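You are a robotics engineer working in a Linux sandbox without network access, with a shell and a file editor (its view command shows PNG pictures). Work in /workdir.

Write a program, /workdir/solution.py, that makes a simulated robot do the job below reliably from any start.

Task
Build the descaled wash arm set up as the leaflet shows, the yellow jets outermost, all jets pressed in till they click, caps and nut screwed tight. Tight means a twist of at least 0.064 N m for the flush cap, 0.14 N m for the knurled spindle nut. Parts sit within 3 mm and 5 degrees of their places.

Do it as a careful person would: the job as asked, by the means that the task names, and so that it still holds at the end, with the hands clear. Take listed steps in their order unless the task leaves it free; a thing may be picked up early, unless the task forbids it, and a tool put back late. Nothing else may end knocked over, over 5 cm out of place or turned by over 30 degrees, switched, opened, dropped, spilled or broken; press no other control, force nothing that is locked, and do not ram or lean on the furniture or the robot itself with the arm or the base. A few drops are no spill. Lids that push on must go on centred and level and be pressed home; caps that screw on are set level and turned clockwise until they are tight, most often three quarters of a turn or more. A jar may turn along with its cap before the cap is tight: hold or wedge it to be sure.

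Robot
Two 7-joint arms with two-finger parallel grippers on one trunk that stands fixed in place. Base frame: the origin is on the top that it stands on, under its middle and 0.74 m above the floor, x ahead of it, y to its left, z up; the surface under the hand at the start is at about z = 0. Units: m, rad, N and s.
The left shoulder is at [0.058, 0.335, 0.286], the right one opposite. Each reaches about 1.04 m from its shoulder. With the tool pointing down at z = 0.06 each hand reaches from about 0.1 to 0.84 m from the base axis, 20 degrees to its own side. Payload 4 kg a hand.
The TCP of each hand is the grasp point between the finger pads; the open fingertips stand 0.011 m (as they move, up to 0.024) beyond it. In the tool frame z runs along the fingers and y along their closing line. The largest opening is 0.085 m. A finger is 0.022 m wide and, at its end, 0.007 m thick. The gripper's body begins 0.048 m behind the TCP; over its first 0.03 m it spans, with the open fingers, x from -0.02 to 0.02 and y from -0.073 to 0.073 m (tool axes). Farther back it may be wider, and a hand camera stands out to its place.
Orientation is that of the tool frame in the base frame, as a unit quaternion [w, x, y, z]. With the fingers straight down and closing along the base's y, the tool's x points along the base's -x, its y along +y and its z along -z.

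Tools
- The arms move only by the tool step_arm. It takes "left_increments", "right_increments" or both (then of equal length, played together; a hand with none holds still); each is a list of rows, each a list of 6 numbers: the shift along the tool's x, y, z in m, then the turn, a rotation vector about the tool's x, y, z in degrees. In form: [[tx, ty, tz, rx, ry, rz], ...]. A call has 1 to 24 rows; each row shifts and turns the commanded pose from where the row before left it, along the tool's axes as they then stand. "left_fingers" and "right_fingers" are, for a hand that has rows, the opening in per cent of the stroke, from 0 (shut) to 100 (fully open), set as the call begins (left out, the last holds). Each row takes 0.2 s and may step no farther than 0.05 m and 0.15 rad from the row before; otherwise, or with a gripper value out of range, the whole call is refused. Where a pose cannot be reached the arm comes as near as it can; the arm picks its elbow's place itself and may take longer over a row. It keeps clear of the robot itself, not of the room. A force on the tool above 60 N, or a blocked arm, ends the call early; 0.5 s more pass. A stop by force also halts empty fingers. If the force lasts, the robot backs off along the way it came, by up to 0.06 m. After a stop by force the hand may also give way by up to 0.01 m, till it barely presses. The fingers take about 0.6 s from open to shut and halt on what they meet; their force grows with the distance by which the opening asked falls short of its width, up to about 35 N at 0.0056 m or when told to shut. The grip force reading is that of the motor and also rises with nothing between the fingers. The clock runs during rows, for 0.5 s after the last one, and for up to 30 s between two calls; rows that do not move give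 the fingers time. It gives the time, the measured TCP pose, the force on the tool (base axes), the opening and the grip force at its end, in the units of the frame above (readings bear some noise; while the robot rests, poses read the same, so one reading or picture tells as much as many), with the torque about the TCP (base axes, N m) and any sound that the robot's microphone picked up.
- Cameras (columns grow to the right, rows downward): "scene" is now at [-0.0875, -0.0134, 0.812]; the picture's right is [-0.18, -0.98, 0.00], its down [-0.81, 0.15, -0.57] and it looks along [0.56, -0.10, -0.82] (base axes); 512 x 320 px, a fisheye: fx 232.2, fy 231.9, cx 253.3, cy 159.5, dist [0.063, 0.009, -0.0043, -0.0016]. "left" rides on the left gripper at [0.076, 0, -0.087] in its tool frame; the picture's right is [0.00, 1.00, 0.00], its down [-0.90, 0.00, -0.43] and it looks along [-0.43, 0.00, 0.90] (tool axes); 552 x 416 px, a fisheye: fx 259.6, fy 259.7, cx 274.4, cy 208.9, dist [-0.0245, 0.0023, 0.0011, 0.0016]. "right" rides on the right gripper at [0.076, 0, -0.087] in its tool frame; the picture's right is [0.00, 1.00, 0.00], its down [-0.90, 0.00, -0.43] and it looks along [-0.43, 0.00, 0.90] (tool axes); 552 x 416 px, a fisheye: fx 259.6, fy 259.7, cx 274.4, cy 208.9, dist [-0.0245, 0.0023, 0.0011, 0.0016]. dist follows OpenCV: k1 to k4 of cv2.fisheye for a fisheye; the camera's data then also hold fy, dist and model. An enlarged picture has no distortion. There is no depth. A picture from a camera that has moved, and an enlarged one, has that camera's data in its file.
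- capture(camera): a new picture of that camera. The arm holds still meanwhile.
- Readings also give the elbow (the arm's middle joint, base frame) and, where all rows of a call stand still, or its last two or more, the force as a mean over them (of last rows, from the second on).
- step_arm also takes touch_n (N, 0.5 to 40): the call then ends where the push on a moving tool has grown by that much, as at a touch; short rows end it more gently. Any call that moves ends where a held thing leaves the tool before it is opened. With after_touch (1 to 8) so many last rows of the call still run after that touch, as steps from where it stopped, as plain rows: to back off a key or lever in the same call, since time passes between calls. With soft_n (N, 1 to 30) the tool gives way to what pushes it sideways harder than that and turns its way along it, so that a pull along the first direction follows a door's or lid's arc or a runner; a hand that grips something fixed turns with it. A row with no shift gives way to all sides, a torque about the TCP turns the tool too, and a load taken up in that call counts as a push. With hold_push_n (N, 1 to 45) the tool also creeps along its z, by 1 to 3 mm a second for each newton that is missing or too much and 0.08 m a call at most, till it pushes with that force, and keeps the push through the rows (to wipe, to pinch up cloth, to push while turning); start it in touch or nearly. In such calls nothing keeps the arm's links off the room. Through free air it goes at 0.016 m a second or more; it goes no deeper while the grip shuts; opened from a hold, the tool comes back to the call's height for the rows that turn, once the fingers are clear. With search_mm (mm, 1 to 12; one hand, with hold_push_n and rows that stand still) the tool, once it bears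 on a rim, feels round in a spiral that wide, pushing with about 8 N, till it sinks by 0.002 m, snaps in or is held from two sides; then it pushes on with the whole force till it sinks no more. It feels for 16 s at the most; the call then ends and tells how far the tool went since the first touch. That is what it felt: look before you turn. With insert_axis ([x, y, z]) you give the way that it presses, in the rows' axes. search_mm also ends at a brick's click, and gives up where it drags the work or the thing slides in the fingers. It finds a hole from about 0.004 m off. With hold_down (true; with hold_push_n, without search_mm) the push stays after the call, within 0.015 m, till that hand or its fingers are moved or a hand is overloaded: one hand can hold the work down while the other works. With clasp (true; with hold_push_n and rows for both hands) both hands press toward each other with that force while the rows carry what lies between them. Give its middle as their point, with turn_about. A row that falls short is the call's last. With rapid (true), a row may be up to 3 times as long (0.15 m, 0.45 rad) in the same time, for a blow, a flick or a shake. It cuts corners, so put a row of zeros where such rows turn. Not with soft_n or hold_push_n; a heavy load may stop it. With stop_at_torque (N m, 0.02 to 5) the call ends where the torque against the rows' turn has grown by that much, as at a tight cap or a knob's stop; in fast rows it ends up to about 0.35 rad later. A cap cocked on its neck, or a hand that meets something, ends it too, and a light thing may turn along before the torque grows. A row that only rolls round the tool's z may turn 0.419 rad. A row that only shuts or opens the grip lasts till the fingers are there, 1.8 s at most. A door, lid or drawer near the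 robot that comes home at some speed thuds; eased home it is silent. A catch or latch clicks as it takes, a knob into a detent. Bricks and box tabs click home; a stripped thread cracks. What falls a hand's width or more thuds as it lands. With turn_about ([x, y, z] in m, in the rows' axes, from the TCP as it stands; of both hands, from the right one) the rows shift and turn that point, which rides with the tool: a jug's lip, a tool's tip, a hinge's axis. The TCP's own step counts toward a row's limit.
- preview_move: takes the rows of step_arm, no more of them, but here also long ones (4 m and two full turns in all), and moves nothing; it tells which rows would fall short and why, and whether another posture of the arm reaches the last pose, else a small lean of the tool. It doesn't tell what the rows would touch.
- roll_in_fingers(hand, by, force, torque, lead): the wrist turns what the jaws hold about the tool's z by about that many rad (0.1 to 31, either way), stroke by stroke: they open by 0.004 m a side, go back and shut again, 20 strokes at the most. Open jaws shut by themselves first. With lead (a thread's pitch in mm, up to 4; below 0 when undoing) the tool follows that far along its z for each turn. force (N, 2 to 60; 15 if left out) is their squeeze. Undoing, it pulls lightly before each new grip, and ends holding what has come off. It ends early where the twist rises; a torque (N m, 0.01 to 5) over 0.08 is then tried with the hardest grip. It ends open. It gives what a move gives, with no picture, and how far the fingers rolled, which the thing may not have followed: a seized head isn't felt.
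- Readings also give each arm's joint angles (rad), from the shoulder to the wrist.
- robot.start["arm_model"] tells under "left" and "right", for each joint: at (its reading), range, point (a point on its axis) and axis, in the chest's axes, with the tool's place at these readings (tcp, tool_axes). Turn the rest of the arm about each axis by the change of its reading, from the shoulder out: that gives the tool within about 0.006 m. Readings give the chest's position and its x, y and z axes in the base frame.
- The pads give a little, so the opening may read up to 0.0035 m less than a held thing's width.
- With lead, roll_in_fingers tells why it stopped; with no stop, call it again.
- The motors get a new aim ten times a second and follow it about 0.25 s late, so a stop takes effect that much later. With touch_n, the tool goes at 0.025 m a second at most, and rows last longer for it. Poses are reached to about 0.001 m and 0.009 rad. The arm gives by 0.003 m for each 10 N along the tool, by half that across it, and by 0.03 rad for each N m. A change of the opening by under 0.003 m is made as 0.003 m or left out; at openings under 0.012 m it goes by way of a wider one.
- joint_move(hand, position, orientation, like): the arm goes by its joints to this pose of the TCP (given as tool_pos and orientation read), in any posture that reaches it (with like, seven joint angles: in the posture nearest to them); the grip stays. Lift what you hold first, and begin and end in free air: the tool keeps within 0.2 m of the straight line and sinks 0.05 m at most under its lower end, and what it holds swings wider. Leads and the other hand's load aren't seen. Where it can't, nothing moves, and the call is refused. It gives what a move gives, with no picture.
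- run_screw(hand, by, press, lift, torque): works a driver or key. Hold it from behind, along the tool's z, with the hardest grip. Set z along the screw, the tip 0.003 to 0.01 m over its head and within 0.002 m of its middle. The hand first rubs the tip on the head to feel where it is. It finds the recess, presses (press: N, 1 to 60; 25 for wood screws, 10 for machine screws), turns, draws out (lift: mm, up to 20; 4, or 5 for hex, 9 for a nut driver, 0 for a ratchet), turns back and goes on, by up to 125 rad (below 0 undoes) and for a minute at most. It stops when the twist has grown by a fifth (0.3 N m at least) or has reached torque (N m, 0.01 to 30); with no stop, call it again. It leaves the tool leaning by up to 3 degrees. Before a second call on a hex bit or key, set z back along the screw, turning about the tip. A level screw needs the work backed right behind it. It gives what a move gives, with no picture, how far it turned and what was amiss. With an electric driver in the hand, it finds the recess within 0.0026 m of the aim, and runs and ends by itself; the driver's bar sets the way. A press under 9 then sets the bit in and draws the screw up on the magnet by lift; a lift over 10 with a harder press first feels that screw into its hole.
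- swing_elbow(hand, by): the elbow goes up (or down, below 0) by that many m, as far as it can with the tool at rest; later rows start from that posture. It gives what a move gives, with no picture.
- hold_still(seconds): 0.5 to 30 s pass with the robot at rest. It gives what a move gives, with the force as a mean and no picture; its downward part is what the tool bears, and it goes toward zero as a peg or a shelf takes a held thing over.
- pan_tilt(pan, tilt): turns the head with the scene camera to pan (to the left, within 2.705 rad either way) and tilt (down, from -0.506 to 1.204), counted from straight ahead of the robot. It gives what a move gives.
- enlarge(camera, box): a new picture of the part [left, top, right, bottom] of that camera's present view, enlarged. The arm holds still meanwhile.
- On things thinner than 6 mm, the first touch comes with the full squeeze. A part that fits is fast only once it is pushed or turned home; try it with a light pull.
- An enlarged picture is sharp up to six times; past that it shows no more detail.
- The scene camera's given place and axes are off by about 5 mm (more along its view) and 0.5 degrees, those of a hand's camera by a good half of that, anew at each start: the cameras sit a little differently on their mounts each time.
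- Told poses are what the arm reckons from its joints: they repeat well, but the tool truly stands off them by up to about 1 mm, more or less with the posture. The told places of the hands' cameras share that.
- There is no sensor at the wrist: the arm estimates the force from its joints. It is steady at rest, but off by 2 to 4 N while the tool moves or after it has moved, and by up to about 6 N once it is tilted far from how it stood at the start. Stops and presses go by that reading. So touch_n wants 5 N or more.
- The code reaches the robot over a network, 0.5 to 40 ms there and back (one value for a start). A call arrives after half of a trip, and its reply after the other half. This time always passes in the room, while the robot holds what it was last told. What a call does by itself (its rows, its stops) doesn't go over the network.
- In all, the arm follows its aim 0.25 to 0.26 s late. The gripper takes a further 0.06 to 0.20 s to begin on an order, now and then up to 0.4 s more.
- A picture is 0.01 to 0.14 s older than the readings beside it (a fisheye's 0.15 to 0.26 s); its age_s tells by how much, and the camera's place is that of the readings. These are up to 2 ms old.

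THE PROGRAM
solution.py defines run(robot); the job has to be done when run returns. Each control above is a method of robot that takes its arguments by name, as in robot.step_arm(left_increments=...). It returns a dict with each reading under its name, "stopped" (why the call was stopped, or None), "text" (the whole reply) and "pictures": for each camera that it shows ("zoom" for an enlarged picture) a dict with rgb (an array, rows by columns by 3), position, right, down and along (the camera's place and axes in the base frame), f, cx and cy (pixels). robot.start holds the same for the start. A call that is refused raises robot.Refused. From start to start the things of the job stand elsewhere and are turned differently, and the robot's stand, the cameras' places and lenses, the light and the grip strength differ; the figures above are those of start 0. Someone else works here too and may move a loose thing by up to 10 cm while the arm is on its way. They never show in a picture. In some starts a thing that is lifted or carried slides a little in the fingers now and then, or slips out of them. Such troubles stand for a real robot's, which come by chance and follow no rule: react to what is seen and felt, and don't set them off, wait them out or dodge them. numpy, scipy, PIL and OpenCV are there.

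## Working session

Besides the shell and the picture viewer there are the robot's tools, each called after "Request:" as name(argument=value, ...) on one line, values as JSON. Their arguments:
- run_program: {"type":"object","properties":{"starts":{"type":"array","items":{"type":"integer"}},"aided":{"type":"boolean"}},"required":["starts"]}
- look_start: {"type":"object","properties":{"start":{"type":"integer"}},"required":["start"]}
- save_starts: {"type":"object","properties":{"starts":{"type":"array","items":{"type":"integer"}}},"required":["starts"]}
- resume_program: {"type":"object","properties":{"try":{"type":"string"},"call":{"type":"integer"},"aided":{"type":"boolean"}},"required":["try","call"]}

Start 0 reads:
clock: 0.0
left_tool_pos: [0.4229, 0.1812, 0.3792]
left_orientation: [0.001, 0.0, 1.0, -0.001]
left_ft_force: [0.0, 0.0, 0.0]
left_moment: [0.0, 0.0, 0.0]
left_finger_gap: 0.0851
left_gripper_force: 0.0
left_joint angles: [-0.401, 0.374, -1.168, 1.395, 0.342, 1.592, 2.41]
left_elbow: [0.1929, 0.3959, 0.6799]
right_tool_pos: [0.3377, -0.1654, 0.432]
right_orientation: [0.0, -0.001, 1.0, 0.001]
right_ft_force: [0.0, 0.0, 0.0]
right_moment: [0.0, 0.0, 0.0]
right_finger_gap: 0.0851
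right_gripper_force: 0.1
right_joint angles: [0.34, 0.03, -0.197, 1.429, 0.005, 1.682, 2.608]
right_elbow: [0.0729, -0.3311, 0.706]
chest position: [0.0, -0.0001, 0.2858]
chest axes: [[1.0, 0.0, 0.0], [0.0, 1.0, 0.0], [0.0, 0.0, 1.0]]
head pan, tilt: [-0.183, 0.967]
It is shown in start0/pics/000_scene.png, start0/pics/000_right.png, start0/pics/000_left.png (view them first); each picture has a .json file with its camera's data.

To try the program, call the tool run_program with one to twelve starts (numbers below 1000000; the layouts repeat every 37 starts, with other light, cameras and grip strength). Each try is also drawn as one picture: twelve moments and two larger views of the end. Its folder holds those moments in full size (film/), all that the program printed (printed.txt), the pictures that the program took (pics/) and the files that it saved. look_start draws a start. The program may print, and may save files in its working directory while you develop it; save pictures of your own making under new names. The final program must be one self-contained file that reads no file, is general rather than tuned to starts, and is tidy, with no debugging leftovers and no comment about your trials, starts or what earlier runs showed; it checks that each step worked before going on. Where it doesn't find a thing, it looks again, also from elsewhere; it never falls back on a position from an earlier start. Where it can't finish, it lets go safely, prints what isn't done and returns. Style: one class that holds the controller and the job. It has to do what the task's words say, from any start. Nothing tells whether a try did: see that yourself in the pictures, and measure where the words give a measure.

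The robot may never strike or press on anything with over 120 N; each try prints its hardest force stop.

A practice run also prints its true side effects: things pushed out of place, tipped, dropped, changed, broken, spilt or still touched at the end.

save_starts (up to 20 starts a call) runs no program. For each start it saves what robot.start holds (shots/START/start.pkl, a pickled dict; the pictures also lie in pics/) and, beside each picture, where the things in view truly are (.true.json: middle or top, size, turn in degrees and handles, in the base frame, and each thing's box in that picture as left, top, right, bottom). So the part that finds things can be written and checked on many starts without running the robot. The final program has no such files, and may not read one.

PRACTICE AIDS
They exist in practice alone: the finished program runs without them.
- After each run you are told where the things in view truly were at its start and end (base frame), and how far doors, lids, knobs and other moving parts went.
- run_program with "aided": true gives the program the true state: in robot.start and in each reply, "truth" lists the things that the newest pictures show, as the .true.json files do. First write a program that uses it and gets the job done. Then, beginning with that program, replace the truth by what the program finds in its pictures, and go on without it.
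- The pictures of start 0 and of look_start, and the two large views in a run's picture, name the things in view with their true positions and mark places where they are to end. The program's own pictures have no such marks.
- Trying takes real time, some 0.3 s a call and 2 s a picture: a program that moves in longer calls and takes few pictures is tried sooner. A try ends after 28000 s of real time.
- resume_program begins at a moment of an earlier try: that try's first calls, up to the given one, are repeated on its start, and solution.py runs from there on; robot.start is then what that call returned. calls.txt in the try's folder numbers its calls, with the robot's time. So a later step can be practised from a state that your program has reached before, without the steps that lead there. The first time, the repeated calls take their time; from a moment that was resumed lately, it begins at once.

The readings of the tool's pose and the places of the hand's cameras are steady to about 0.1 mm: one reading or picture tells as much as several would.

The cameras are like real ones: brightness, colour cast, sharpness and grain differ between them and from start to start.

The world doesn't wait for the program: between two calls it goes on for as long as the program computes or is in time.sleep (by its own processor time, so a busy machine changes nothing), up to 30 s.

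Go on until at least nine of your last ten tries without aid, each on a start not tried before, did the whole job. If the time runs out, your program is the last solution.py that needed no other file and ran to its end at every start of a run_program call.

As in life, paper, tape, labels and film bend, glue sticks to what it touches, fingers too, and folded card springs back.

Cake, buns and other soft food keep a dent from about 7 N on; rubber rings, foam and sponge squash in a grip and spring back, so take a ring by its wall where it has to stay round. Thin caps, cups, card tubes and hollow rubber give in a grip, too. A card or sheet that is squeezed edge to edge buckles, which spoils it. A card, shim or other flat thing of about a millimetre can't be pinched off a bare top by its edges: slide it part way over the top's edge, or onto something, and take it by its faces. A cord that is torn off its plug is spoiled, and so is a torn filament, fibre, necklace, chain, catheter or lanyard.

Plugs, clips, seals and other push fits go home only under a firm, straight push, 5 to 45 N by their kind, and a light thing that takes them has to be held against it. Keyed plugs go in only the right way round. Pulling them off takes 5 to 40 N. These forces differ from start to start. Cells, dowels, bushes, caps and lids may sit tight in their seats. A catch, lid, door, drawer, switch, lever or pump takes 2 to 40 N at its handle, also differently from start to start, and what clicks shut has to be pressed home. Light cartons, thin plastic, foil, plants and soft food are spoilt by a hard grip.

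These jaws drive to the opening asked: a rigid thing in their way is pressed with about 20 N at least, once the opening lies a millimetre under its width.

```bash
cd /workdir; ls -laR . | head -50; cat start0/pics/*.json; nproc; free -g; python3 -c "import cv2, scipy, numpy; print(cv2.__version__, scipy.__version__, numpy.__version__)"
```

```text
.:
total 16
drwxr-xr-x  4 agent agent 4096 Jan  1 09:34 .
drwxr-xr-x 22 root  root  4096 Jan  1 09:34 ..
drwxr-xr-x  2 agent agent 4096 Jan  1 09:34 pics
drwxr-xr-x  3 agent agent 4096 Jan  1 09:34 start0

./pics:
total 8
drwxr-xr-x 2 agent agent 4096 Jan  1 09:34 .
drwxr-xr-x 4 agent agent 4096 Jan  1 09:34 ..

./start0:
total 12
drwxr-xr-x 3 agent agent 4096 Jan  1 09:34 .
drwxr-xr-x 4 agent agent 4096 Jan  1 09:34 ..
drwxr-xr-x 2 agent agent 4096 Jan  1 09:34 pics

./start0/pics:
total 952
drwxr-xr-x 2 agent agent   4096 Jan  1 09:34 .
drwxr-xr-x 3 agent agent   4096 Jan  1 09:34 ..
-rw-r--r-- 1 agent agent    270 Jan  1  1970 000_left.json
-rw-r--r-- 1 agent agent 313932 Jan  1  1970 000_left.png
-rw-r--r-- 1 agent agent    268 Jan  1  1970 000_right.json
-rw-r--r-- 1 agent agent 388254 Jan  1  1970 000_right.png
-rw-r--r-- 1 agent agent    275 Jan  1  1970 000_scene.json
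-rw-r--r-- 1 agent agent 248699 Jan  1  1970 000_scene.png
{"position": [0.3468, 0.1805, 0.4658], "right": [-0.001, 1.0, -0.0033], "down": [0.902, 0.0023, 0.4317], "along": [0.4317, -0.0026, -0.902], "f": 259.6, "cx": 274.4, "cy": 208.9, "fy": 259.7, "dist": [-0.0245, 0.0023, 0.0011, 0.0016], "model": "fisheye", "age_s": 0.211}{"position": [0.2613, -0.1654, 0.5192], "right": [-0.0033, 1.0, -0.001], "down": [0.9029, 0.0034, 0.43], "along": [0.43, 0.0006, -0.9029], "f": 259.6, "cx": 274.4, "cy": 208.9, "fy": 259.7, "dist": [-0.0245, 0.0023, 0.0011, 0.0016], "model": "fisheye", "age_s": 0.186}{"position": [-0.0875, -0.0134, 0.812], "right": [-0.1815, -0.9834, 0.0], "down": [-0.8092, 0.1494, -0.5682], "along": [0.5588, -0.1032, -0.8229], "f": 232.2, "cx": 253.3, "cy": 159.5, "fy": 231.9, "dist": [0.063, 0.009, -0.0043, -0.0016], "model": "fisheye", "age_s": 0.169}2
               total        used        free      shared  buff/cache   available
Mem:               3           0           3           0           0           3
Swap:              0           0           0
4.12.0 1.16.1 2.3.5
```

View /workdir/start0/pics/000_scene.png

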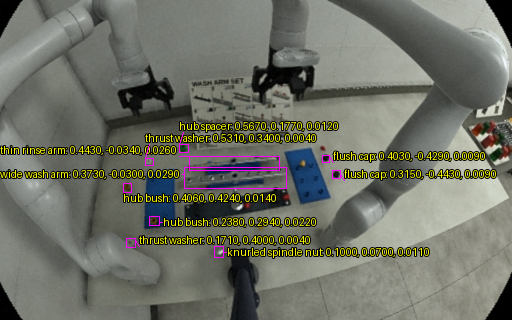

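View /workdir/start0/pics/000_right.png

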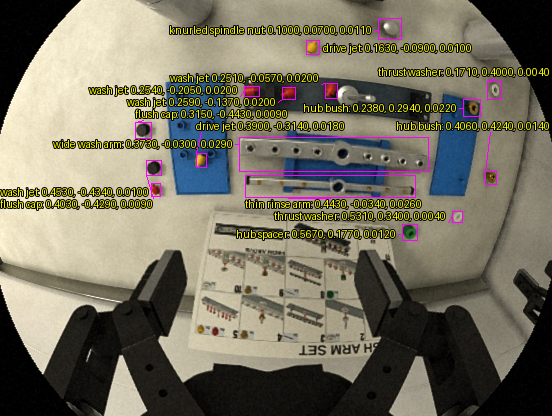

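View /workdir/start0/pics/000_left.png

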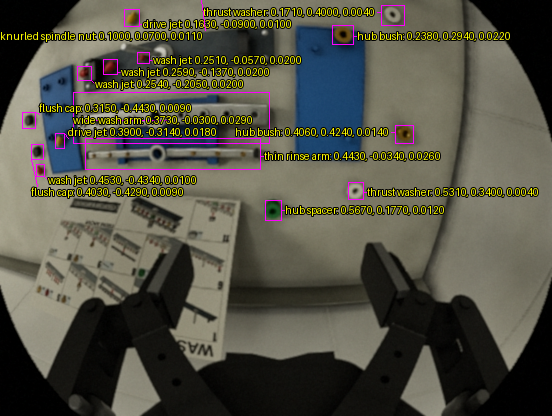

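Request:
save_starts(starts=[0,1,2,3,4,5,6,7,8,9,10,11])

```text
shots/0: start.pkl, pics/000_scene.true.json, pics/000_right.true.json, pics/000_left.true.json
shots/1: start.pkl, pics/000_scene.true.json, pics/000_right.true.json, pics/000_left.true.json
shots/2: start.pkl, pics/000_scene.true.json, pics/000_right.true.json, pics/000_left.true.json
shots/3: start.pkl, pics/000_scene.true.json, pics/000_right.true.json, pics/000_left.true.json
shots/4: start.pkl, pics/000_scene.true.json, pics/000_right.true.json, pics/000_left.true.json
shots/5: start.pkl, pics/000_scene.true.json, pics/000_right.true.json, pics/000_left.true.json
shots/6: start.pkl, pics/000_scene.true.json, pics/000_right.true.json, pics/000_left.true.json
shots/7: start.pkl, pics/000_scene.true.json, pics/000_right.true.json, pics/000_left.true.json
shots/8: start.pkl, pics/000_scene.true.json, pics/000_right.true.json, pics/000_left.true.json
shots/9: start.pkl, pics/000_scene.true.json, pics/000_right.true.json, pics/000_left.true.json
shots/10: start.pkl, pics/000_scene.true.json, pics/000_right.true.json, pics/000_left.true.json
shots/11: start.pkl, pics/000_scene.true.json, pics/000_right.true.json, pics/000_left.true.json
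```

Request:
look_start(start=1)

```text
clock: 0.0
left_tool_pos: [0.4097, 0.3569, 0.3869]
left_orientation: [0.0, -0.002, 1.0, 0.0]
left_ft_force: [0.0, 0.0, 0.0]
left_moment: [0.0, 0.0, 0.0]
left_finger_gap: 0.0851
left_gripper_force: 0.1
left_joint angles: [1.885, -0.396, 1.501, 1.539, 0.396, 1.627, 2.772]
left_elbow: [0.1191, 0.4751, 0.6759]
right_tool_pos: [0.3749, -0.0334, 0.3108]
right_orientation: [0.0, 0.0, 1.0, 0.0]
right_ft_force: [0.0, 0.0, 0.0]
right_moment: [0.0, 0.0, 0.0]
right_finger_gap: 0.0851
right_gripper_force: 0.0
right_joint angles: [0.677, 0.307, -0.103, 1.48, 0.031, 1.356, 2.358]
right_elbow: [0.162, -0.2549, 0.6869]
chest position: [0.0001, 0.0001, 0.2858]
chest axes: [[1.0, 0.0004, 0.0], [-0.0004, 1.0, 0.0], [0.0, 0.0, 1.0]]
head pan, tilt: [-0.096, 1.075]
pictures: runs/002_start1/pics/000_scene.png, runs/002_start1/pics/000_right.png, runs/002_start1/pics/000_left.png
```

```bash
cd /workdir; python3 -c "
import json,pickle
for c in ['scene','right','left']:
    d=json.load(open(f'shots/0/pics/000_{c}.true.json'))
    print(c,type(d))
    for x in (d if isinstance(d,list) else d.items()): print('  ',x)
s=pickle.load(open('shots/0/start.pkl','rb'))
for k,v in s.items():
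    if k!='pictures': print(k,':',v)
print({c:list(p.keys()) for c,p in s['pictures'].items()})
"; ls shots/0/pics
```

```text
scene <class 'dict'>
   ('time_s', 0.0)
   ('things', [{'name': 'wide wash arm', 'centre': [0.373, -0.03, 0.029], 'size': [0.4, 0.046, 0.03], 'yaw': -93.0, 'tilt': 0, 'foot_top_z': [0.014, 0.044], 'box': [184, 167, 286, 188]}, {'name': 'thin rinse arm', 'centre': [0.443, -0.034, 0.026], 'size': [0.374, 0.034, 0.024], 'yaw': -93.0, 'tilt': 0, 'foot_top_z': [0.014, 0.038], 'box': [189, 156, 279, 170]}, {'name': 'thrust washer', 'centre': [0.531, 0.34, 0.004], 'size': [0.032, 0.032, 0.008], 'yaw': -180.0, 'tilt': 0, 'foot_top_z': [0.0, 0.008], 'box': [145, 158, 153, 165]}, {'name': 'thrust washer', 'centre': [0.171, 0.4, 0.004], 'size': [0.032, 0.032, 0.008], 'yaw': 118.0, 'tilt': 0, 'foot_top_z': [0.0, 0.008], 'box': [126, 238, 135, 247]}, {'name': 'hub bush', 'centre': [0.406, 0.424, 0.014], 'size': [0.03, 0.03, 0.027], 'yaw': 34.0, 'tilt': 0, 'foot_top_z': [0.0, 0.027], 'box': [123, 183, 131, 192]}, {'name': 'hub bush', 'centre': [0.238, 0.294, 0.022], 'size': [0.03, 0.03, 0.027], 'yaw': 85.0, 'tilt': 0, 'foot_top_z': [0.008, 0.035], 'box': [149, 216, 159, 225]}, {'name': 'hub spacer', 'centre': [0.567, 0.177, 0.012], 'size': [0.032, 0.032, 0.024], 'yaw': 72.0, 'tilt': 0, 'foot_top_z': [0.0, 0.024], 'box': [179, 144, 188, 152]}, {'name': 'drive jet', 'centre': [0.163, -0.09, 0.01], 'size': [0.019, 0.019, 0.026], 'yaw': -24.0, 'tilt': 90, 'foot_top_z': [0.0, 0.019]}, {'name': 'wash jet', 'centre': [0.259, -0.137, 0.02], 'size': [0.019, 0.019, 0.026], 'yaw': 116.0, 'tilt': 90, 'foot_top_z': [0.01, 0.029]}, {'name': 'wash jet', 'centre': [0.453, -0.434, 0.01], 'size': [0.019, 0.019, 0.026], 'yaw': 115.0, 'tilt': 90, 'foot_top_z': [-0.004, 0.023]},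 {'name': 'wash jet', 'centre': [0.254, -0.205, 0.02], 'size': [0.019, 0.019, 0.026], 'yaw': -86.0, 'tilt': 90, 'foot_top_z': [0.01, 0.029]}, {'name': 'wash jet', 'centre': [0.251, -0.057, 0.02], 'size': [0.019, 0.019, 0.026], 'yaw': 156.0, 'tilt': 90, 'foot_top_z': [0.01, 0.029]}, {'name': 'drive jet', 'centre': [0.39, -0.314, 0.018], 'size': [0.019, 0.019, 0.026], 'yaw': -131.0, 'tilt': 90, 'foot_top_z': [0.008, 0.027]}, {'name': 'flush cap', 'centre': [0.403, -0.429, 0.009], 'size': [0.028, 0.028, 0.018], 'yaw': 18.0, 'tilt': 0, 'foot_top_z': [0.0, 0.018], 'box': [322, 155, 329, 162]}, {'name': 'flush cap', 'centre': [0.315, -0.443, 0.009], 'size': [0.028, 0.028, 0.018], 'yaw': 100.0, 'tilt': 0, 'foot_top_z': [0.0, 0.018], 'box': [332, 170, 340, 178]}, {'name': 'knurled spindle nut', 'centre': [0.1, 0.07, 0.011], 'size': [0.032, 0.032, 0.022], 'yaw': 51.0, 'tilt': 0, 'foot_top_z': [0.0, 0.022], 'box': [214, 246, 223, 257]}])
right <class 'dict'>
   ('time_s', 0.0)
   ('things', [{'name': 'wide wash arm', 'centre': [0.373, -0.03, 0.029], 'size': [0.4, 0.046, 0.03], 'yaw': -93.0, 'tilt': 0, 'foot_top_z': [0.014, 0.044], 'box': [239, 137, 428, 171]}, {'name': 'thin rinse arm', 'centre': [0.443, -0.034, 0.026], 'size': [0.374, 0.034, 0.024], 'yaw': -93.0, 'tilt': 0, 'foot_top_z': [0.014, 0.038], 'box': [245, 175, 415, 197]}, {'name': 'thrust washer', 'centre': [0.531, 0.34, 0.004], 'size': [0.032, 0.032, 0.008], 'yaw': -180.0, 'tilt': 0, 'foot_top_z': [0.0, 0.008], 'box': [452, 211, 462, 222]}, {'name': 'thrust washer', 'centre': [0.171, 0.4, 0.004], 'size': [0.032, 0.032, 0.008], 'yaw': 118.0, 'tilt': 0, 'foot_top_z': [0.0, 0.008], 'box': [487, 81, 501, 99]}, {'name': 'hub bush', 'centre': [0.406, 0.424, 0.014], 'size': [0.03, 0.03, 0.027], 'yaw': 34.0, 'tilt': 0, 'foot_top_z':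 [0.0, 0.027], 'box': [485, 171, 496, 184]}, {'name': 'hub bush', 'centre': [0.238, 0.294, 0.022], 'size': [0.03, 0.03, 0.027], 'yaw': 85.0, 'tilt': 0, 'foot_top_z': [0.008, 0.035], 'box': [463, 99, 480, 116]}, {'name': 'hub spacer', 'centre': [0.567, 0.177, 0.012], 'size': [0.032, 0.032, 0.024], 'yaw': 72.0, 'tilt': 0, 'foot_top_z': [0.0, 0.024], 'box': [402, 224, 417, 240]}, {'name': 'drive jet', 'centre': [0.163, -0.09, 0.01], 'size': [0.019, 0.019, 0.026], 'yaw': -24.0, 'tilt': 90, 'foot_top_z': [0.0, 0.019], 'box': [306, 40, 319, 54]}, {'name': 'wash jet', 'centre': [0.259, -0.137, 0.02], 'size': [0.019, 0.019, 0.026], 'yaw': 116.0, 'tilt': 90, 'foot_top_z': [0.01, 0.029], 'box': [282, 87, 295, 99]}, {'name': 'wash jet', 'centre': [0.453, -0.434, 0.01], 'size': [0.019, 0.019, 0.026], 'yaw': 115.0, 'tilt': 90, 'foot_top_z': [-0.004, 0.023], 'box': [151, 183, 160, 196]}, {'name': 'wash jet', 'centre': [0.254, -0.205, 0.02], 'size': [0.019, 0.019, 0.026], 'yaw': -86.0, 'tilt': 90, 'foot_top_z': [0.01, 0.029], 'box': [244, 86, 259, 96]}, {'name': 'wash jet', 'centre': [0.251, -0.057, 0.02], 'size': [0.019, 0.019, 0.026], 'yaw': 156.0, 'tilt': 90, 'foot_top_z': [0.01, 0.029], 'box': [325, 83, 337, 98]}, {'name': 'drive jet', 'centre': [0.39, -0.314, 0.018], 'size': [0.019, 0.019, 0.026], 'yaw': -131.0, 'tilt': 90, 'foot_top_z': [0.008, 0.027], 'box': [196, 153, 206, 167]}, {'name': 'flush cap', 'centre': [0.403, -0.429, 0.009], 'size': [0.028, 0.028, 0.018], 'yaw': 18.0, 'tilt': 0, 'foot_top_z': [0.0, 0.018], 'box': [146, 160, 161, 175]}, {'name': 'flush cap', 'centre': [0.315, -0.443, 0.009], 'size': [0.028, 0.028, 0.018], 'yaw': 100.0, 'tilt': 0, 'foot_top_z': [0.0, 0.018], 'box': [135, 122, 151, 138]}, {'name': 'knurled spindle nut', 'centre': [0.1, 0.07, 0.011], 'size':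 [0.032, 0.032, 0.022], 'yaw': 51.0, 'tilt': 0, 'foot_top_z': [0.0, 0.022], 'box': [378, 18, 401, 39]}])
left <class 'dict'>
   ('time_s', 0.0)
   ('things', [{'name': 'wide wash arm', 'centre': [0.373, -0.03, 0.029], 'size': [0.4, 0.046, 0.03], 'yaw': -93.0, 'tilt': 0, 'foot_top_z': [0.014, 0.044], 'box': [73, 92, 269, 143]}, {'name': 'thin rinse arm', 'centre': [0.443, -0.034, 0.026], 'size': [0.374, 0.034, 0.024], 'yaw': -93.0, 'tilt': 0, 'foot_top_z': [0.014, 0.038], 'box': [85, 138, 260, 169]}, {'name': 'thrust washer', 'centre': [0.531, 0.34, 0.004], 'size': [0.032, 0.032, 0.008], 'yaw': -180.0, 'tilt': 0, 'foot_top_z': [0.0, 0.008], 'box': [348, 182, 363, 199]}, {'name': 'thrust washer', 'centre': [0.171, 0.4, 0.004], 'size': [0.032, 0.032, 0.008], 'yaw': 118.0, 'tilt': 0, 'foot_top_z': [0.0, 0.008], 'box': [381, 5, 404, 25]}, {'name': 'hub bush', 'centre': [0.406, 0.424, 0.014], 'size': [0.03, 0.03, 0.027], 'yaw': 34.0, 'tilt': 0, 'foot_top_z': [0.0, 0.027], 'box': [395, 125, 413, 143]}, {'name': 'hub bush', 'centre': [0.238, 0.294, 0.022], 'size': [0.03, 0.03, 0.027], 'yaw': 85.0, 'tilt': 0, 'foot_top_z': [0.008, 0.035], 'box': [332, 25, 353, 44]}, {'name': 'hub spacer', 'centre': [0.567, 0.177, 0.012], 'size': [0.032, 0.032, 0.024], 'yaw': 72.0, 'tilt': 0, 'foot_top_z': [0.0, 0.024], 'box': [265, 200, 281, 220]}, {'name': 'drive jet', 'centre': [0.163, -0.09, 0.01], 'size': [0.019, 0.019, 0.026], 'yaw': -24.0, 'tilt': 90, 'foot_top_z': [0.0, 0.019], 'box': [124, 9, 139, 26]}, {'name': 'wash jet', 'centre': [0.259, -0.137, 0.02], 'size': [0.019, 0.019, 0.026], 'yaw': 116.0, 'tilt': 90, 'foot_top_z': [0.01, 0.029], 'box': [103, 59, 117, 74]}, {'name': 'wash jet', 'centre': [0.453, -0.434, 0.01], 'size': [0.019, 0.019, 0.026], 'yaw': 115.0, 'tilt': 90, 'foot_top_z':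 [-0.004, 0.023], 'box': [36, 164, 44, 176]}, {'name': 'wash jet', 'centre': [0.254, -0.205, 0.02], 'size': [0.019, 0.019, 0.026], 'yaw': -86.0, 'tilt': 90, 'foot_top_z': [0.01, 0.029], 'box': [77, 66, 91, 80]}, {'name': 'wash jet', 'centre': [0.251, -0.057, 0.02], 'size': [0.019, 0.019, 0.026], 'yaw': 156.0, 'tilt': 90, 'foot_top_z': [0.01, 0.029], 'box': [137, 52, 149, 63]}, {'name': 'drive jet', 'centre': [0.39, -0.314, 0.018], 'size': [0.019, 0.019, 0.026], 'yaw': -131.0, 'tilt': 90, 'foot_top_z': [0.008, 0.027], 'box': [55, 133, 64, 148]}, {'name': 'flush cap', 'centre': [0.403, -0.429, 0.009], 'size': [0.028, 0.028, 0.018], 'yaw': 18.0, 'tilt': 0, 'foot_top_z': [0.0, 0.018], 'box': [31, 144, 43, 159]}, {'name': 'flush cap', 'centre': [0.315, -0.443, 0.009], 'size': [0.028, 0.028, 0.018], 'yaw': 100.0, 'tilt': 0, 'foot_top_z': [0.0, 0.018], 'box': [22, 112, 35, 128]}, {'name': 'knurled spindle nut', 'centre': [0.1, 0.07, 0.011], 'size': [0.032, 0.032, 0.022], 'yaw': 51.0, 'tilt': 0, 'foot_top_z': [0.0, 0.022], 'box': [199, -37, 224, -16]}])
stopped : None
text : clock: 0.0
left_tool_pos: [0.4229, 0.1812, 0.3792]
left_orientation: [0.001, 0.0, 1.0, -0.001]
left_ft_force: [0.0, 0.0, 0.0]
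left_moment: [0.0, 0.0, 0.0]
left_finger_gap: 0.0851
left_gripper_force: 0.0
left_joint angles: [-0.401, 0.374, -1.168, 1.395, 0.342, 1.592, 2.41]
left_elbow: [0.1929, 0.3959, 0.6799]
right_tool_pos: [0.3377, -0.1654, 0.432]
right_orientation: [0.0, -0.001, 1.0, 0.001]
right_ft_force: [0.0, 0.0, 0.0]
right_moment: [0.0, 0.0, 0.0]
right_finger_gap: 0.0851
right_gripper_force: 0.1
right_joint angles: [0.34, 0.03, -0.197, 1.429, 0.005, 1.682, 2.608]
right_elbow: [0.0729, -0.3311, 0.706]
chest position: [0.0, -0.0001, 0.2858]
chest axes: [[1.0, 0.0, 0.0], [0.0, 1.0, 0.0], [0.0, 0.0, 1.0]]
head pan, tilt: [-0.183, 0.967]
clock : 0.0
left_tool_pos : [0.4229, 0.1812, 0.3792]
left_orientation : [0.001, 0.0, 1.0, -0.001]
left_ft_force : [0.0, 0.0, 0.0]
left_moment : [0.0, 0.0, 0.0]
left_finger_gap : 0.0851
left_gripper_force : 0.0
left_joint angles : [-0.401, 0.374, -1.168, 1.395, 0.342, 1.592, 2.41]
left_elbow : [0.1929, 0.3959, 0.6799]
right_tool_pos : [0.3377, -0.1654, 0.432]
right_orientation : [0.0, -0.001, 1.0, 0.001]
right_ft_force : [0.0, 0.0, 0.0]
right_moment : [0.0, 0.0, 0.0]
right_finger_gap : 0.0851
right_gripper_force : 0.1
right_joint angles : [0.34, 0.03, -0.197, 1.429, 0.005, 1.682, 2.608]
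right_elbow : [0.0729, -0.3311, 0.706]
chest position : [0.0, -0.0001, 0.2858]
chest axes : [[1.0, 0.0, 0.0], [0.0, 1.0, 0.0], [0.0, 0.0, 1.0]]
head pan, tilt : [-0.183, 0.967]
arm_model : {'left': {'at': [-0.40073, 0.37333, -1.16693, 1.39452, 0.34261, 1.59087, 2.40943], 'range': [[-3.05433, 3.05433], [-2.19911, 2.19911], [-3.05433, 3.05433], [0.03491, 2.53073], [-3.05433, 3.05433], [-2.04204, 2.04204], [-3.05433, 3.05433]], 'point': [[0.06, 0.33, -0.1283], [0.0579, 0.3349, 0.0], [0.1261, 0.3708, 0.1959], [0.1927, 0.3963, 0.3939], [0.3437, 0.2526, 0.4007], [0.4223, 0.1817, 0.4031], [0.4225, 0.1814, 0.2356]], 'axis': [[0.0, 0.0, -1.0], [-0.3901, 0.9208, 0.0], [0.3359, 0.1423, 0.9311], [0.635, 0.6959, -0.3354], [0.7438, -0.668, 0.0222], [0.6682, 0.744, 0.0004], [0.0019, -0.0011, -1.0]], 'slides': [False, False, False, False, False, False, False], 'tcp': [0.4228, 0.1812, 0.0936], 'tool_axes': [[-1.0, -0.0003, -0.0019], [-0.0003, 1.0, -0.0011], [0.0019, -0.0011, -1.0]]}, 'right': {'at': [0.34016, 0.03002, -0.19705, 1.4296, 0.00471, 1.68197, 2.60752], 'range': [[-3.05433, 3.05433], [-2.19911, 2.19911], [-3.05433, 3.05433], [0.03491, 2.53073], [-3.05433, 3.05433], [-2.04204, 2.04204], [-3.05433, 3.05433]], 'point': [[0.06, -0.33, -0.1283], [0.0618, -0.3351, 0.0], [0.0699, -0.339, 0.2103], [0.0725, -0.3314, 0.4206], [0.2473, -0.2201, 0.444], [0.3377, -0.1661, 0.4558], [0.3376, -0.1657, 0.2883]], 'axis': [[0.0, 0.0, 1.0], [-0.3336, 0.9427, 0.0], [-0.0282, -0.01, -0.9996], [-0.5116, 0.8592, 0.0059], [-0.8542, -0.5079, -0.1117], [-0.5112, 0.8595, 0.0011], [0.0, -0.0013, 1.0]], 'slides': [False, False, False, False, False, False, False], 'tcp': [0.3376, -0.1656, 0.1463], 'tool_axes': [[-1.0, -0.0025, 0.0], [-0.0025, 1.0, 0.0013], [0.0, 0.0013, -1.0]]}}
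{'scene': ['position', 'right', 'down', 'along', 'f', 'cx', 'cy', 'fy', 'dist', 'model', 'age_s', 'rgb'], 'right': ['position', 'right', 'down', 'along', 'f', 'cx', 'cy', 'fy', 'dist', 'model', 'age_s', 'rgb'], 'left': ['position', 'right', 'down', 'along', 'f', 'cx', 'cy', 'fy', 'dist', 'model', 'age_s', 'rgb']}
000_left.json
000_left.png
000_left.true.json
000_right.json
000_right.png
000_right.true.json
000_scene.json
000_scene.png
000_scene.true.json
```

View /workdir/runs/002_start1/pics/000_right.png

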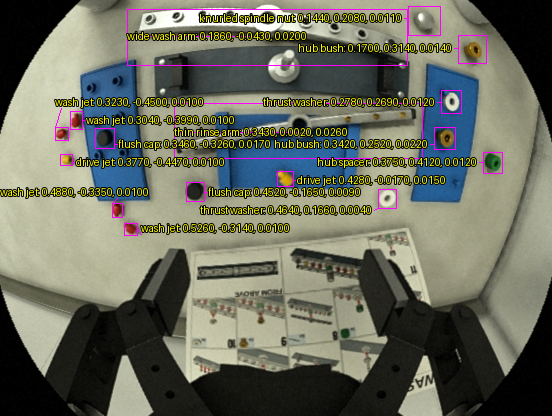

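```bash
cd /workdir; cat > solution.py <<'EOF'
import numpy as np
def run(robot):
    r=robot.enlarge(camera='scene',box=[185,70,300,140])
    print(r['text']); print({k:(v if k!='rgb' else v.shape) for k,v in r['pictures']['zoom'].items()})
    robot.enlarge(camera='scene',box=[170,140,310,235])
    robot.enlarge(camera='right',box=[180,200,410,370])
    robot.enlarge(camera='right',box=[230,60,440,210])
    robot.enlarge(camera='right',box=[120,70,260,210])
    r=robot.enlarge(camera='right',box=[400,60,520,250])
    print(r['text']); print({k:(v if k!='rgb' else v.shape) for k,v in r['pictures']['zoom'].items()})
    print([m for m in dir(robot) if not m.startswith('_')])
EOF
python3 - <<'EOF'
import json,glob
for s in range(12):
    seen={}
    for c in ['scene','right','left']:
        for t in json.load(open(f'/workdir/shots/{s}/pics/000_{c}.true.json'))['things']:
            seen[(t['name'],tuple(t['centre']))]=t
    print('start',s)
    for k,t in sorted(seen.items()): print('   ',t['name'],t['centre'],t['size'],t['yaw'],t['tilt'],t['foot_top_z'],[ (k,v) for k,v in t.items() if k not in('name','centre','size','yaw','tilt','foot_top_z','box')])
EOF
```

```text
start 0
    drive jet [0.163, -0.09, 0.01] [0.019, 0.019, 0.026] -24.0 90 [0.0, 0.019] []
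    drive jet [0.39, -0.314, 0.018] [0.019, 0.019, 0.026] -131.0 90 [0.008, 0.027] []
    flush cap [0.315, -0.443, 0.009] [0.028, 0.028, 0.018] 100.0 0 [0.0, 0.018] []
    flush cap [0.403, -0.429, 0.009] [0.028, 0.028, 0.018] 18.0 0 [0.0, 0.018] []
    hub bush [0.238, 0.294, 0.022] [0.03, 0.03, 0.027] 85.0 0 [0.008, 0.035] []
    hub bush [0.406, 0.424, 0.014] [0.03, 0.03, 0.027] 34.0 0 [0.0, 0.027] []
    hub spacer [0.567, 0.177, 0.012] [0.032, 0.032, 0.024] 72.0 0 [0.0, 0.024] []
    knurled spindle nut [0.1, 0.07, 0.011] [0.032, 0.032, 0.022] 51.0 0 [0.0, 0.022] []
    thin rinse arm [0.443, -0.034, 0.026] [0.374, 0.034, 0.024] -93.0 0 [0.014, 0.038] []
    thrust washer [0.171, 0.4, 0.004] [0.032, 0.032, 0.008] 118.0 0 [0.0, 0.008] []
    thrust washer [0.531, 0.34, 0.004] [0.032, 0.032, 0.008] -180.0 0 [0.0, 0.008] []
    wash jet [0.251, -0.057, 0.02] [0.019, 0.019, 0.026] 156.0 90 [0.01, 0.029] []
    wash jet [0.254, -0.205, 0.02] [0.019, 0.019, 0.026] -86.0 90 [0.01, 0.029] []
    wash jet [0.259, -0.137, 0.02] [0.019, 0.019, 0.026] 116.0 90 [0.01, 0.029] []
    wash jet [0.453, -0.434, 0.01] [0.019, 0.019, 0.026] 115.0 90 [-0.004, 0.023] []
    wide wash arm [0.373, -0.03, 0.029] [0.4, 0.046, 0.03] -93.0 0 [0.014, 0.044] []
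start 1
    drive jet [0.377, -0.447, 0.01] [0.019, 0.019, 0.026] 84.0 90 [0.0, 0.019] []
    drive jet [0.428, -0.017, 0.015] [0.019, 0.019, 0.026] 117.0 90 [0.005, 0.024] []
    flush cap [0.346, -0.326, 0.017] [0.028, 0.028, 0.018] 20.0 0 [0.008, 0.026] []
    flush cap [0.452, -0.165, 0.009] [0.028, 0.028, 0.018] 17.0 0 [0.0, 0.018] []
    hub bush [0.17, 0.314, 0.014] [0.03, 0.03, 0.027] -80.0 0 [0.0, 0.027] []
    hub bush [0.342, 0.252, 0.022] [0.03, 0.03, 0.027] 35.0 0 [0.008, 0.035] []
    hub spacer [0.375, 0.412, 0.012] [0.032, 0.032, 0.024] 9.0 0 [0.0, 0.024] []
    knurled spindle nut [0.144, 0.208, 0.011] [0.032, 0.032, 0.022] -173.0 0 [0.0, 0.022] []
    thin rinse arm [0.343, 0.002, 0.026] [0.374, 0.034, 0.024] -80.0 0 [0.014, 0.038] []
    thrust washer [0.278, 0.269, 0.012] [0.032, 0.032, 0.008] -68.0 0 [0.008, 0.016] []
    thrust washer [0.464, 0.166, 0.004] [0.032, 0.032, 0.008] 3.0 0 [0.0, 0.008] []
    wash jet [0.304, -0.399, 0.01] [0.019, 0.019, 0.026] -13.0 90 [0.0, 0.019] []
    wash jet [0.323, -0.45, 0.01] [0.019, 0.019, 0.026] 96.0 90 [0.0, 0.019] []
    wash jet [0.488, -0.335, 0.01] [0.019, 0.019, 0.026] 161.0 90 [0.0, 0.019] []
    wash jet [0.526, -0.314, 0.01] [0.019, 0.019, 0.026] 50.0 90 [0.0, 0.019] []
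    wide wash arm [0.186, -0.043, 0.02] [0.4, 0.046, 0.03] -97.0 7 [-0.001, 0.041] []
start 2
    drive jet [0.166, -0.349, 0.01] [0.019, 0.019, 0.026] -87.0 90 [-0.002, 0.021] []
    drive jet [0.327, -0.409, 0.009] [0.019, 0.019, 0.026] -117.0 90 [-0.004, 0.023] []
    flush cap [0.102, -0.13, 0.009] [0.028, 0.028, 0.018] -70.0 0 [0.0, 0.018] []
    flush cap [0.315, -0.344, 0.017] [0.028, 0.028, 0.018] 27.0 0 [0.008, 0.026] []
    hub bush [0.352, 0.34, 0.022] [0.03, 0.03, 0.027] 28.0 0 [0.008, 0.035] []
    hub bush [0.392, 0.447, 0.014] [0.03, 0.03, 0.027] 132.0 180 [0.0, 0.027] []
    hub spacer [0.143, 0.054, 0.012] [0.032, 0.032, 0.024] 51.0 0 [0.0, 0.024] []
    knurled spindle nut [0.494, 0.339, 0.015] [0.032, 0.032, 0.022] -68.0 18 [-0.001, 0.031] []
    thin rinse arm [0.458, -0.018, 0.026] [0.374, 0.034, 0.024] -89.0 0 [0.014, 0.038] []
    thrust washer [0.129, 0.194, 0.004] [0.032, 0.032, 0.008] -171.0 0 [0.0, 0.008] []
    thrust washer [0.208, 0.092, 0.004] [0.032, 0.032, 0.008] -104.0 0 [0.0, 0.008] []
    wash jet [0.163, -0.106, 0.01] [0.019, 0.019, 0.026] -96.0 90 [0.0, 0.019] []
    wash jet [0.249, -0.426, 0.01] [0.019, 0.019, 0.026] -113.0 90 [0.0, 0.019] []
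    wash jet [0.281, -0.096, 0.02] [0.019, 0.019, 0.026] -21.0 90 [0.01, 0.029] []
    wash jet [0.415, -0.242, 0.009] [0.019, 0.019, 0.026] 87.0 90 [-0.004, 0.023] []
    wide wash arm [0.388, -0.02, 0.029] [0.4, 0.046, 0.03] -89.0 0 [0.014, 0.044] []
start 3
    drive jet [0.39, -0.412, 0.01] [0.019, 0.019, 0.026] -114.0 90 [0.0, 0.019] []
    drive jet [0.476, -0.065, 0.01] [0.019, 0.019, 0.026] -68.0 90 [0.0, 0.019] []
    flush cap [0.191, -0.254, 0.014] [0.028, 0.028, 0.018] -81.0 26 [-0.003, 0.031] []
    flush cap [0.309, -0.289, 0.017] [0.028, 0.028, 0.018] 130.0 0 [0.008, 0.026] []
    hub bush [0.07, 0.096, 0.014] [0.03, 0.03, 0.027] 128.0 0 [0.0, 0.027] []
    hub bush [0.357, 0.385, 0.014] [0.03, 0.03, 0.027] 54.0 0 [0.0, 0.027] []
    hub spacer [0.514, 0.205, 0.012] [0.032, 0.032, 0.024] 19.0 0 [0.0, 0.024] []
    knurled spindle nut [0.286, 0.415, 0.011] [0.032, 0.032, 0.022] -87.0 0 [0.0, 0.022] []
    thin rinse arm [0.425, -0.012, 0.026] [0.374, 0.034, 0.024] -90.0 0 [0.014, 0.038] []
    thrust washer [0.261, 0.301, 0.012] [0.032, 0.032, 0.008] -55.0 0 [0.008, 0.016] []
    thrust washer [0.276, 0.036, 0.014] [0.032, 0.032, 0.008] 160.0 0 [0.01, 0.018] []
    wash jet [0.162, -0.034, 0.01] [0.019, 0.019, 0.026] -178.0 90 [0.0, 0.019] []
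    wash jet [0.196, -0.189, 0.01] [0.019, 0.019, 0.026] 170.0 90 [0.0, 0.019] []
    wash jet [0.346, -0.362, 0.018] [0.019, 0.019, 0.026] 157.0 90 [0.008, 0.027] []
    wash jet [0.433, -0.274, 0.018] [0.019, 0.019, 0.026] 155.0 90 [0.008, 0.027] []
    wide wash arm [0.355, -0.012, 0.029] [0.4, 0.046, 0.03] -90.0 0 [0.014, 0.044] []
start 4
    drive jet [0.357, -0.219, 0.018] [0.019, 0.019, 0.026] -66.0 90 [0.008, 0.027] []
    drive jet [0.518, -0.309, 0.01] [0.019, 0.019, 0.026] -104.0 90 [0.0, 0.019] []
    flush cap [0.125, -0.213, 0.009] [0.028, 0.028, 0.018] -90.0 0 [0.0, 0.018] []
    flush cap [0.354, -0.338, 0.009] [0.028, 0.028, 0.018] 96.0 0 [0.0, 0.018] []
    hub bush [0.234, 0.373, 0.022] [0.03, 0.03, 0.027] -5.0 0 [0.008, 0.035] []
    hub bush [0.331, 0.512, 0.014] [0.03, 0.03, 0.027] -137.0 0 [0.0, 0.027] []
    hub spacer [0.332, 0.318, 0.02] [0.032, 0.032, 0.024] 119.0 0 [0.008, 0.032] []
    knurled spindle nut [0.255, 0.421, 0.019] [0.032, 0.032, 0.022] 13.0 0 [0.008, 0.03] []
    thin rinse arm [0.454, 0.077, 0.021] [0.374, 0.034, 0.024] -84.0 3 [0.0, 0.043] []
    thrust washer [0.12, 0.115, 0.004] [0.032, 0.032, 0.008] -138.0 0 [0.0, 0.008] []
    thrust washer [0.463, 0.324, 0.009] [0.032, 0.032, 0.008] 116.0 20 [-0.002, 0.02] []
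    wash jet [0.209, -0.308, 0.01] [0.019, 0.019, 0.026] 42.0 90 [0.0, 0.019] []
    wash jet [0.279, -0.323, 0.009] [0.019, 0.019, 0.026] 123.0 90 [-0.002, 0.021] []
    wash jet [0.451, -0.296, 0.01] [0.019, 0.019, 0.026] -82.0 72 [-0.005, 0.025] []
    wash jet [0.468, -0.141, 0.01] [0.019, 0.019, 0.026] 14.0 90 [0.0, 0.019] []
    wide wash arm [0.358, 0.08, 0.029] [0.4, 0.046, 0.03] -90.0 0 [0.014, 0.044] []
start 5
    drive jet [0.156, -0.151, 0.01] [0.019, 0.019, 0.026] -21.0 90 [0.0, 0.019] []
    drive jet [0.29, -0.081, 0.02] [0.019, 0.019, 0.026] 156.0 90 [0.01, 0.029] []
    flush cap [0.331, -0.54, 0.009] [0.028, 0.028, 0.018] 55.0 0 [0.0, 0.018] []
    flush cap [0.424, -0.536, 0.009] [0.028, 0.028, 0.018] -40.0 0 [0.0, 0.018] []
    hub bush [0.168, 0.208, 0.014] [0.03, 0.03, 0.027] 142.0 0 [0.0, 0.027] []
    hub bush [0.23, -0.041, 0.024] [0.03, 0.03, 0.027] -123.0 0 [0.01, 0.037] []
    hub spacer [0.153, 0.144, 0.012] [0.032, 0.032, 0.024] -102.0 0 [0.0, 0.024] []
    knurled spindle nut [0.117, -0.054, 0.011] [0.032, 0.032, 0.022] 5.0 0 [0.0, 0.022] []
    thin rinse arm [0.438, -0.131, 0.026] [0.374, 0.034, 0.024] -92.0 0 [0.014, 0.038] []
    thrust washer [0.219, 0.076, 0.011] [0.032, 0.032, 0.008] 72.0 29 [-0.002, 0.024] []
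    thrust washer [0.524, 0.179, 0.004] [0.032, 0.032, 0.008] -153.0 0 [0.0, 0.008] []
    wash jet [0.176, -0.415, 0.01] [0.019, 0.019, 0.026] -131.0 90 [0.0, 0.019] []
    wash jet [0.183, -0.486, 0.01] [0.019, 0.019, 0.026] 148.0 90 [0.0, 0.019] []
    wash jet [0.187, -0.209, 0.01] [0.019, 0.019, 0.026] 123.0 90 [0.0, 0.019] []
    wash jet [0.268, -0.243, 0.02] [0.019, 0.019, 0.026] -40.0 90 [0.01, 0.029] []
    wide wash arm [0.368, -0.129, 0.029] [0.4, 0.046, 0.03] -92.0 0 [0.014, 0.044] []
start 6
    drive jet [0.195, 0.04, 0.01] [0.019, 0.019, 0.026] 179.0 90 [0.0, 0.019] []
    drive jet [0.481, -0.046, 0.01] [0.019, 0.019, 0.026] 2.0 90 [0.0, 0.019] []
    flush cap [0.079, -0.16, 0.009] [0.028, 0.028, 0.018] 27.0 0 [0.0, 0.018] []
    flush cap [0.283, -0.045, 0.019] [0.028, 0.028, 0.018] -102.0 0 [0.01, 0.028] []
    hub bush [0.131, 0.394, 0.014] [0.03, 0.03, 0.027] -62.0 0 [0.0, 0.027] []
    hub bush [0.37, 0.338, 0.022] [0.03, 0.03, 0.027] -129.0 0 [0.008, 0.035] []
    hub spacer [0.24, 0.189, 0.022] [0.032, 0.032, 0.024] -12.0 0 [0.01, 0.034] []
    knurled spindle nut [0.106, 0.234, 0.011] [0.032, 0.032, 0.022] 109.0 0 [0.0, 0.022] []
    thin rinse arm [0.421, 0.07, 0.026] [0.374, 0.034, 0.024] -90.0 0 [0.014, 0.038] []
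    thrust washer [0.483, 0.333, 0.008] [0.032, 0.032, 0.008] -122.0 17 [-0.002, 0.019] []
    thrust washer [0.558, 0.474, 0.004] [0.032, 0.032, 0.008] 145.0 0 [0.0, 0.008] []
    wash jet [0.2, -0.334, 0.01] [0.019, 0.019, 0.026] 100.0 90 [0.0, 0.019] []
    wash jet [0.237, -0.178, 0.01] [0.019, 0.019, 0.026] 46.0 90 [0.0, 0.019] []
    wash jet [0.246, -0.307, 0.018] [0.019, 0.019, 0.026] 158.0 90 [0.004, 0.031] []
    wash jet [0.402, -0.306, 0.017] [0.019, 0.019, 0.026] -46.0 90 [0.004, 0.031] []
    wide wash arm [0.351, 0.07, 0.029] [0.4, 0.046, 0.03] -90.0 0 [0.014, 0.044] []
start 7
    drive jet [0.274, -0.076, 0.02] [0.019, 0.019, 0.026] -90.0 90 [0.01, 0.029] []
    drive jet [0.305, -0.501, 0.01] [0.019, 0.019, 0.026] -158.0 90 [0.0, 0.019] []
    flush cap [0.215, -0.206, 0.014] [0.028, 0.028, 0.018] -104.0 30 [-0.002, 0.031] []
    flush cap [0.442, -0.403, 0.017] [0.028, 0.028, 0.018] -45.0 0 [0.008, 0.026] []
    hub bush [0.169, 0.278, 0.014] [0.03, 0.03, 0.027] 96.0 0 [0.0, 0.027] []
    hub bush [0.319, 0.283, 0.014] [0.03, 0.03, 0.027] -79.0 0 [0.0, 0.027] []
    hub spacer [0.155, 0.188, 0.012] [0.032, 0.032, 0.024] 131.0 0 [0.0, 0.024] []
    knurled spindle nut [0.475, 0.285, 0.011] [0.032, 0.032, 0.022] 115.0 0 [0.0, 0.022] []
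    thin rinse arm [0.46, -0.105, 0.026] [0.374, 0.034, 0.024] -92.0 0 [0.014, 0.038] []
    thrust washer [0.078, -0.033, 0.004] [0.032, 0.032, 0.008] -107.0 0 [0.0, 0.008] []
    thrust washer [0.332, 0.203, 0.012] [0.032, 0.032, 0.008] 102.0 0 [0.008, 0.016] []
    wash jet [0.161, -0.156, 0.01] [0.019, 0.019, 0.026] -81.0 90 [0.0, 0.019] []
    wash jet [0.172, -0.306, 0.01] [0.019, 0.019, 0.026] -163.0 90 [0.0, 0.019] []
    wash jet [0.291, -0.337, 0.013] [0.019, 0.019, 0.026] 84.0 180 [0.0, 0.026] []
    wash jet [0.496, -0.381, 0.01] [0.019, 0.019, 0.026] -177.0 90 [0.0, 0.019] []
    wide wash arm [0.39, -0.102, 0.029] [0.4, 0.046, 0.03] -92.0 0 [0.014, 0.044] []
start 8
    drive jet [0.334, -0.391, 0.01] [0.019, 0.019, 0.026] -115.0 90 [0.0, 0.019] []
    drive jet [0.48, -0.244, 0.01] [0.019, 0.019, 0.026] -179.0 90 [-0.004, 0.023] []
    flush cap [0.209, -0.322, 0.013] [0.028, 0.028, 0.018] 15.0 21 [-0.002, 0.029] []
    flush cap [0.289, -0.05, 0.019] [0.028, 0.028, 0.018] -127.0 0 [0.01, 0.028] []
    hub bush [0.265, 0.45, 0.014] [0.03, 0.03, 0.027] 135.0 0 [0.0, 0.027] []
    hub bush [0.531, 0.361, 0.014] [0.03, 0.03, 0.027] 140.0 0 [0.0, 0.027] []
    hub spacer [0.279, 0.221, 0.022] [0.032, 0.032, 0.024] -50.0 0 [0.01, 0.034] []
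    knurled spindle nut [0.365, 0.478, 0.011] [0.032, 0.032, 0.022] 24.0 0 [0.0, 0.022] []
    thin rinse arm [0.45, 0.037, 0.026] [0.374, 0.034, 0.024] -93.0 0 [0.014, 0.038] []
    thrust washer [0.269, 0.084, 0.014] [0.032, 0.032, 0.008] -17.0 0 [0.01, 0.018] []
    thrust washer [0.477, 0.283, 0.009] [0.032, 0.032, 0.008] -133.0 22 [-0.003, 0.022] []
    wash jet [0.199, -0.251, 0.018] [0.019, 0.019, 0.026] -142.0 90 [0.008, 0.027] []
    wash jet [0.284, -0.215, 0.018] [0.019, 0.019, 0.026] -132.0 90 [0.008, 0.027] []
    wash jet [0.358, -0.286, 0.018] [0.019, 0.019, 0.026] -167.0 90 [0.008, 0.027] []
    wash jet [0.507, -0.258, 0.01] [0.019, 0.019, 0.026] 141.0 90 [0.0, 0.019] []
    wide wash arm [0.381, 0.041, 0.029] [0.4, 0.046, 0.03] -93.0 0 [0.014, 0.044] []
start 9
    drive jet [0.156, -0.258, 0.01] [0.019, 0.019, 0.026] 116.0 90 [0.0, 0.019] []
    drive jet [0.523, -0.37, 0.01] [0.019, 0.019, 0.026] 171.0 90 [0.0, 0.019] []
    flush cap [0.306, -0.164, 0.014] [0.028, 0.028, 0.018] 15.0 28 [-0.002, 0.03] []
    flush cap [0.434, -0.421, 0.009] [0.028, 0.028, 0.018] -15.0 0 [0.0, 0.018] []
    hub bush [0.244, 0.156, 0.024] [0.03, 0.03, 0.027] 33.0 0 [0.01, 0.037] []
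    hub bush [0.509, 0.276, 0.014] [0.03, 0.03, 0.027] -73.0 0 [0.0, 0.027] []
    hub spacer [0.162, 0.244, 0.016] [0.032, 0.032, 0.024] 95.0 18 [-0.001, 0.033] []
    knurled spindle nut [0.22, 0.326, 0.019] [0.032, 0.032, 0.022] -57.0 0 [0.008, 0.03] []
    thin rinse arm [0.432, -0.01, 0.026] [0.374, 0.034, 0.024] -91.0 0 [0.014, 0.038] []
    thrust washer [0.339, 0.4, 0.004] [0.032, 0.032, 0.008] 85.0 0 [0.0, 0.008] []
    thrust washer [0.47, 0.409, 0.004] [0.032, 0.032, 0.008] -26.0 0 [0.0, 0.008] []
    wash jet [0.186, -0.308, 0.01] [0.019, 0.019, 0.026] -83.0 90 [0.0, 0.019] []
    wash jet [0.242, -0.078, 0.02] [0.019, 0.019, 0.026] 60.0 90 [0.01, 0.029] []
    wash jet [0.374, -0.412, 0.01] [0.019, 0.019, 0.026] 122.0 90 [0.0, 0.019] []
    wash jet [0.472, -0.119, 0.01] [0.019, 0.019, 0.026] -175.0 90 [0.0, 0.019] []
    wide wash arm [0.362, -0.009, 0.029] [0.4, 0.046, 0.03] -91.0 0 [0.014, 0.044] []
start 10
    drive jet [0.202, 0.281, 0.01] [0.019, 0.019, 0.026] 42.0 90 [0.0, 0.019] []
    drive jet [0.216, -0.111, 0.01] [0.019, 0.019, 0.026] 4.0 90 [0.0, 0.019] []
    flush cap [0.244, 0.199, 0.019] [0.028, 0.028, 0.018] 50.0 0 [0.01, 0.028] []
    flush cap [0.379, -0.122, 0.009] [0.028, 0.028, 0.018] 176.0 0 [0.0, 0.018] []
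    hub bush [0.264, 0.359, 0.024] [0.03, 0.03, 0.027] -110.0 0 [0.01, 0.037] []
    hub bush [0.405, 0.58, 0.022] [0.03, 0.03, 0.027] 60.0 0 [0.008, 0.035] []
    hub spacer [0.55, 0.64, 0.012] [0.032, 0.032, 0.024] 8.0 0 [0.0, 0.024] []
    knurled spindle nut [0.249, 0.642, 0.019] [0.032, 0.032, 0.022] -106.0 0 [0.008, 0.03] []
    thin rinse arm [0.436, 0.283, 0.026] [0.374, 0.034, 0.024] -100.0 0 [0.014, 0.038] []
    thrust washer [0.077, 0.436, 0.004] [0.032, 0.032, 0.008] -152.0 0 [0.0, 0.008] []
    thrust washer [0.408, 0.729, 0.004] [0.032, 0.032, 0.008] -163.0 0 [0.0, 0.008] []
    wash jet [0.155, 0.134, 0.01] [0.019, 0.019, 0.026] -70.0 90 [0.0, 0.019] []
    wash jet [0.323, 0.045, 0.018] [0.019, 0.019, 0.026] -110.0 90 [0.008, 0.027] []
    wash jet [0.429, 0.037, 0.018] [0.019, 0.019, 0.026] -102.0 90 [0.008, 0.027] []
    wash jet [0.506, -0.122, 0.01] [0.019, 0.019, 0.026] 147.0 90 [0.0, 0.019] []
    wide wash arm [0.367, 0.295, 0.029] [0.4, 0.046, 0.03] -100.0 0 [0.014, 0.044] []
start 11
    drive jet [0.161, -0.12, 0.01] [0.019, 0.019, 0.026] -160.0 90 [0.0, 0.019] []
    drive jet [0.174, -0.439, 0.01] [0.019, 0.019, 0.026] -26.0 90 [0.0, 0.019] []
    flush cap [0.215, -0.208, 0.015] [0.028, 0.028, 0.018] -77.0 32 [-0.002, 0.031] []
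    flush cap [0.437, -0.379, 0.017] [0.028, 0.028, 0.018] 157.0 0 [0.008, 0.026] []
    hub bush [0.268, -0.154, 0.024] [0.03, 0.03, 0.027] -116.0 0 [0.01, 0.037] []
    hub bush [0.273, 0.199, 0.022] [0.03, 0.03, 0.027] 150.0 0 [0.008, 0.035] []
    hub spacer [0.402, 0.313, 0.012] [0.032, 0.032, 0.024] -96.0 0 [0.0, 0.024] []
    knurled spindle nut [0.212, 0.133, 0.019] [0.032, 0.032, 0.022] 36.0 0 [0.008, 0.03] []
    thin rinse arm [0.47, -0.097, 0.026] [0.374, 0.034, 0.024] 91.0 0 [0.014, 0.038] []
    thrust washer [0.205, 0.198, 0.012] [0.032, 0.032, 0.008] 68.0 0 [0.008, 0.016] []
    thrust washer [0.249, 0.336, 0.004] [0.032, 0.032, 0.008] -30.0 0 [0.0, 0.008] []
    wash jet [0.285, -0.294, 0.02] [0.019, 0.019, 0.026] -25.0 90 [0.01, 0.029] []
    wash jet [0.33, -0.523, 0.01] [0.019, 0.019, 0.026] -128.0 90 [0.0, 0.019] []
    wash jet [0.429, -0.456, 0.018] [0.019, 0.019, 0.026] -173.0 90 [0.008, 0.027] []
    wash jet [0.516, -0.41, 0.01] [0.019, 0.019, 0.026] 28.0 90 [0.0, 0.019] []
    wide wash arm [0.379, -0.116, 0.029] [0.4, 0.046, 0.03] -89.0 0 [0.014, 0.044] []
```

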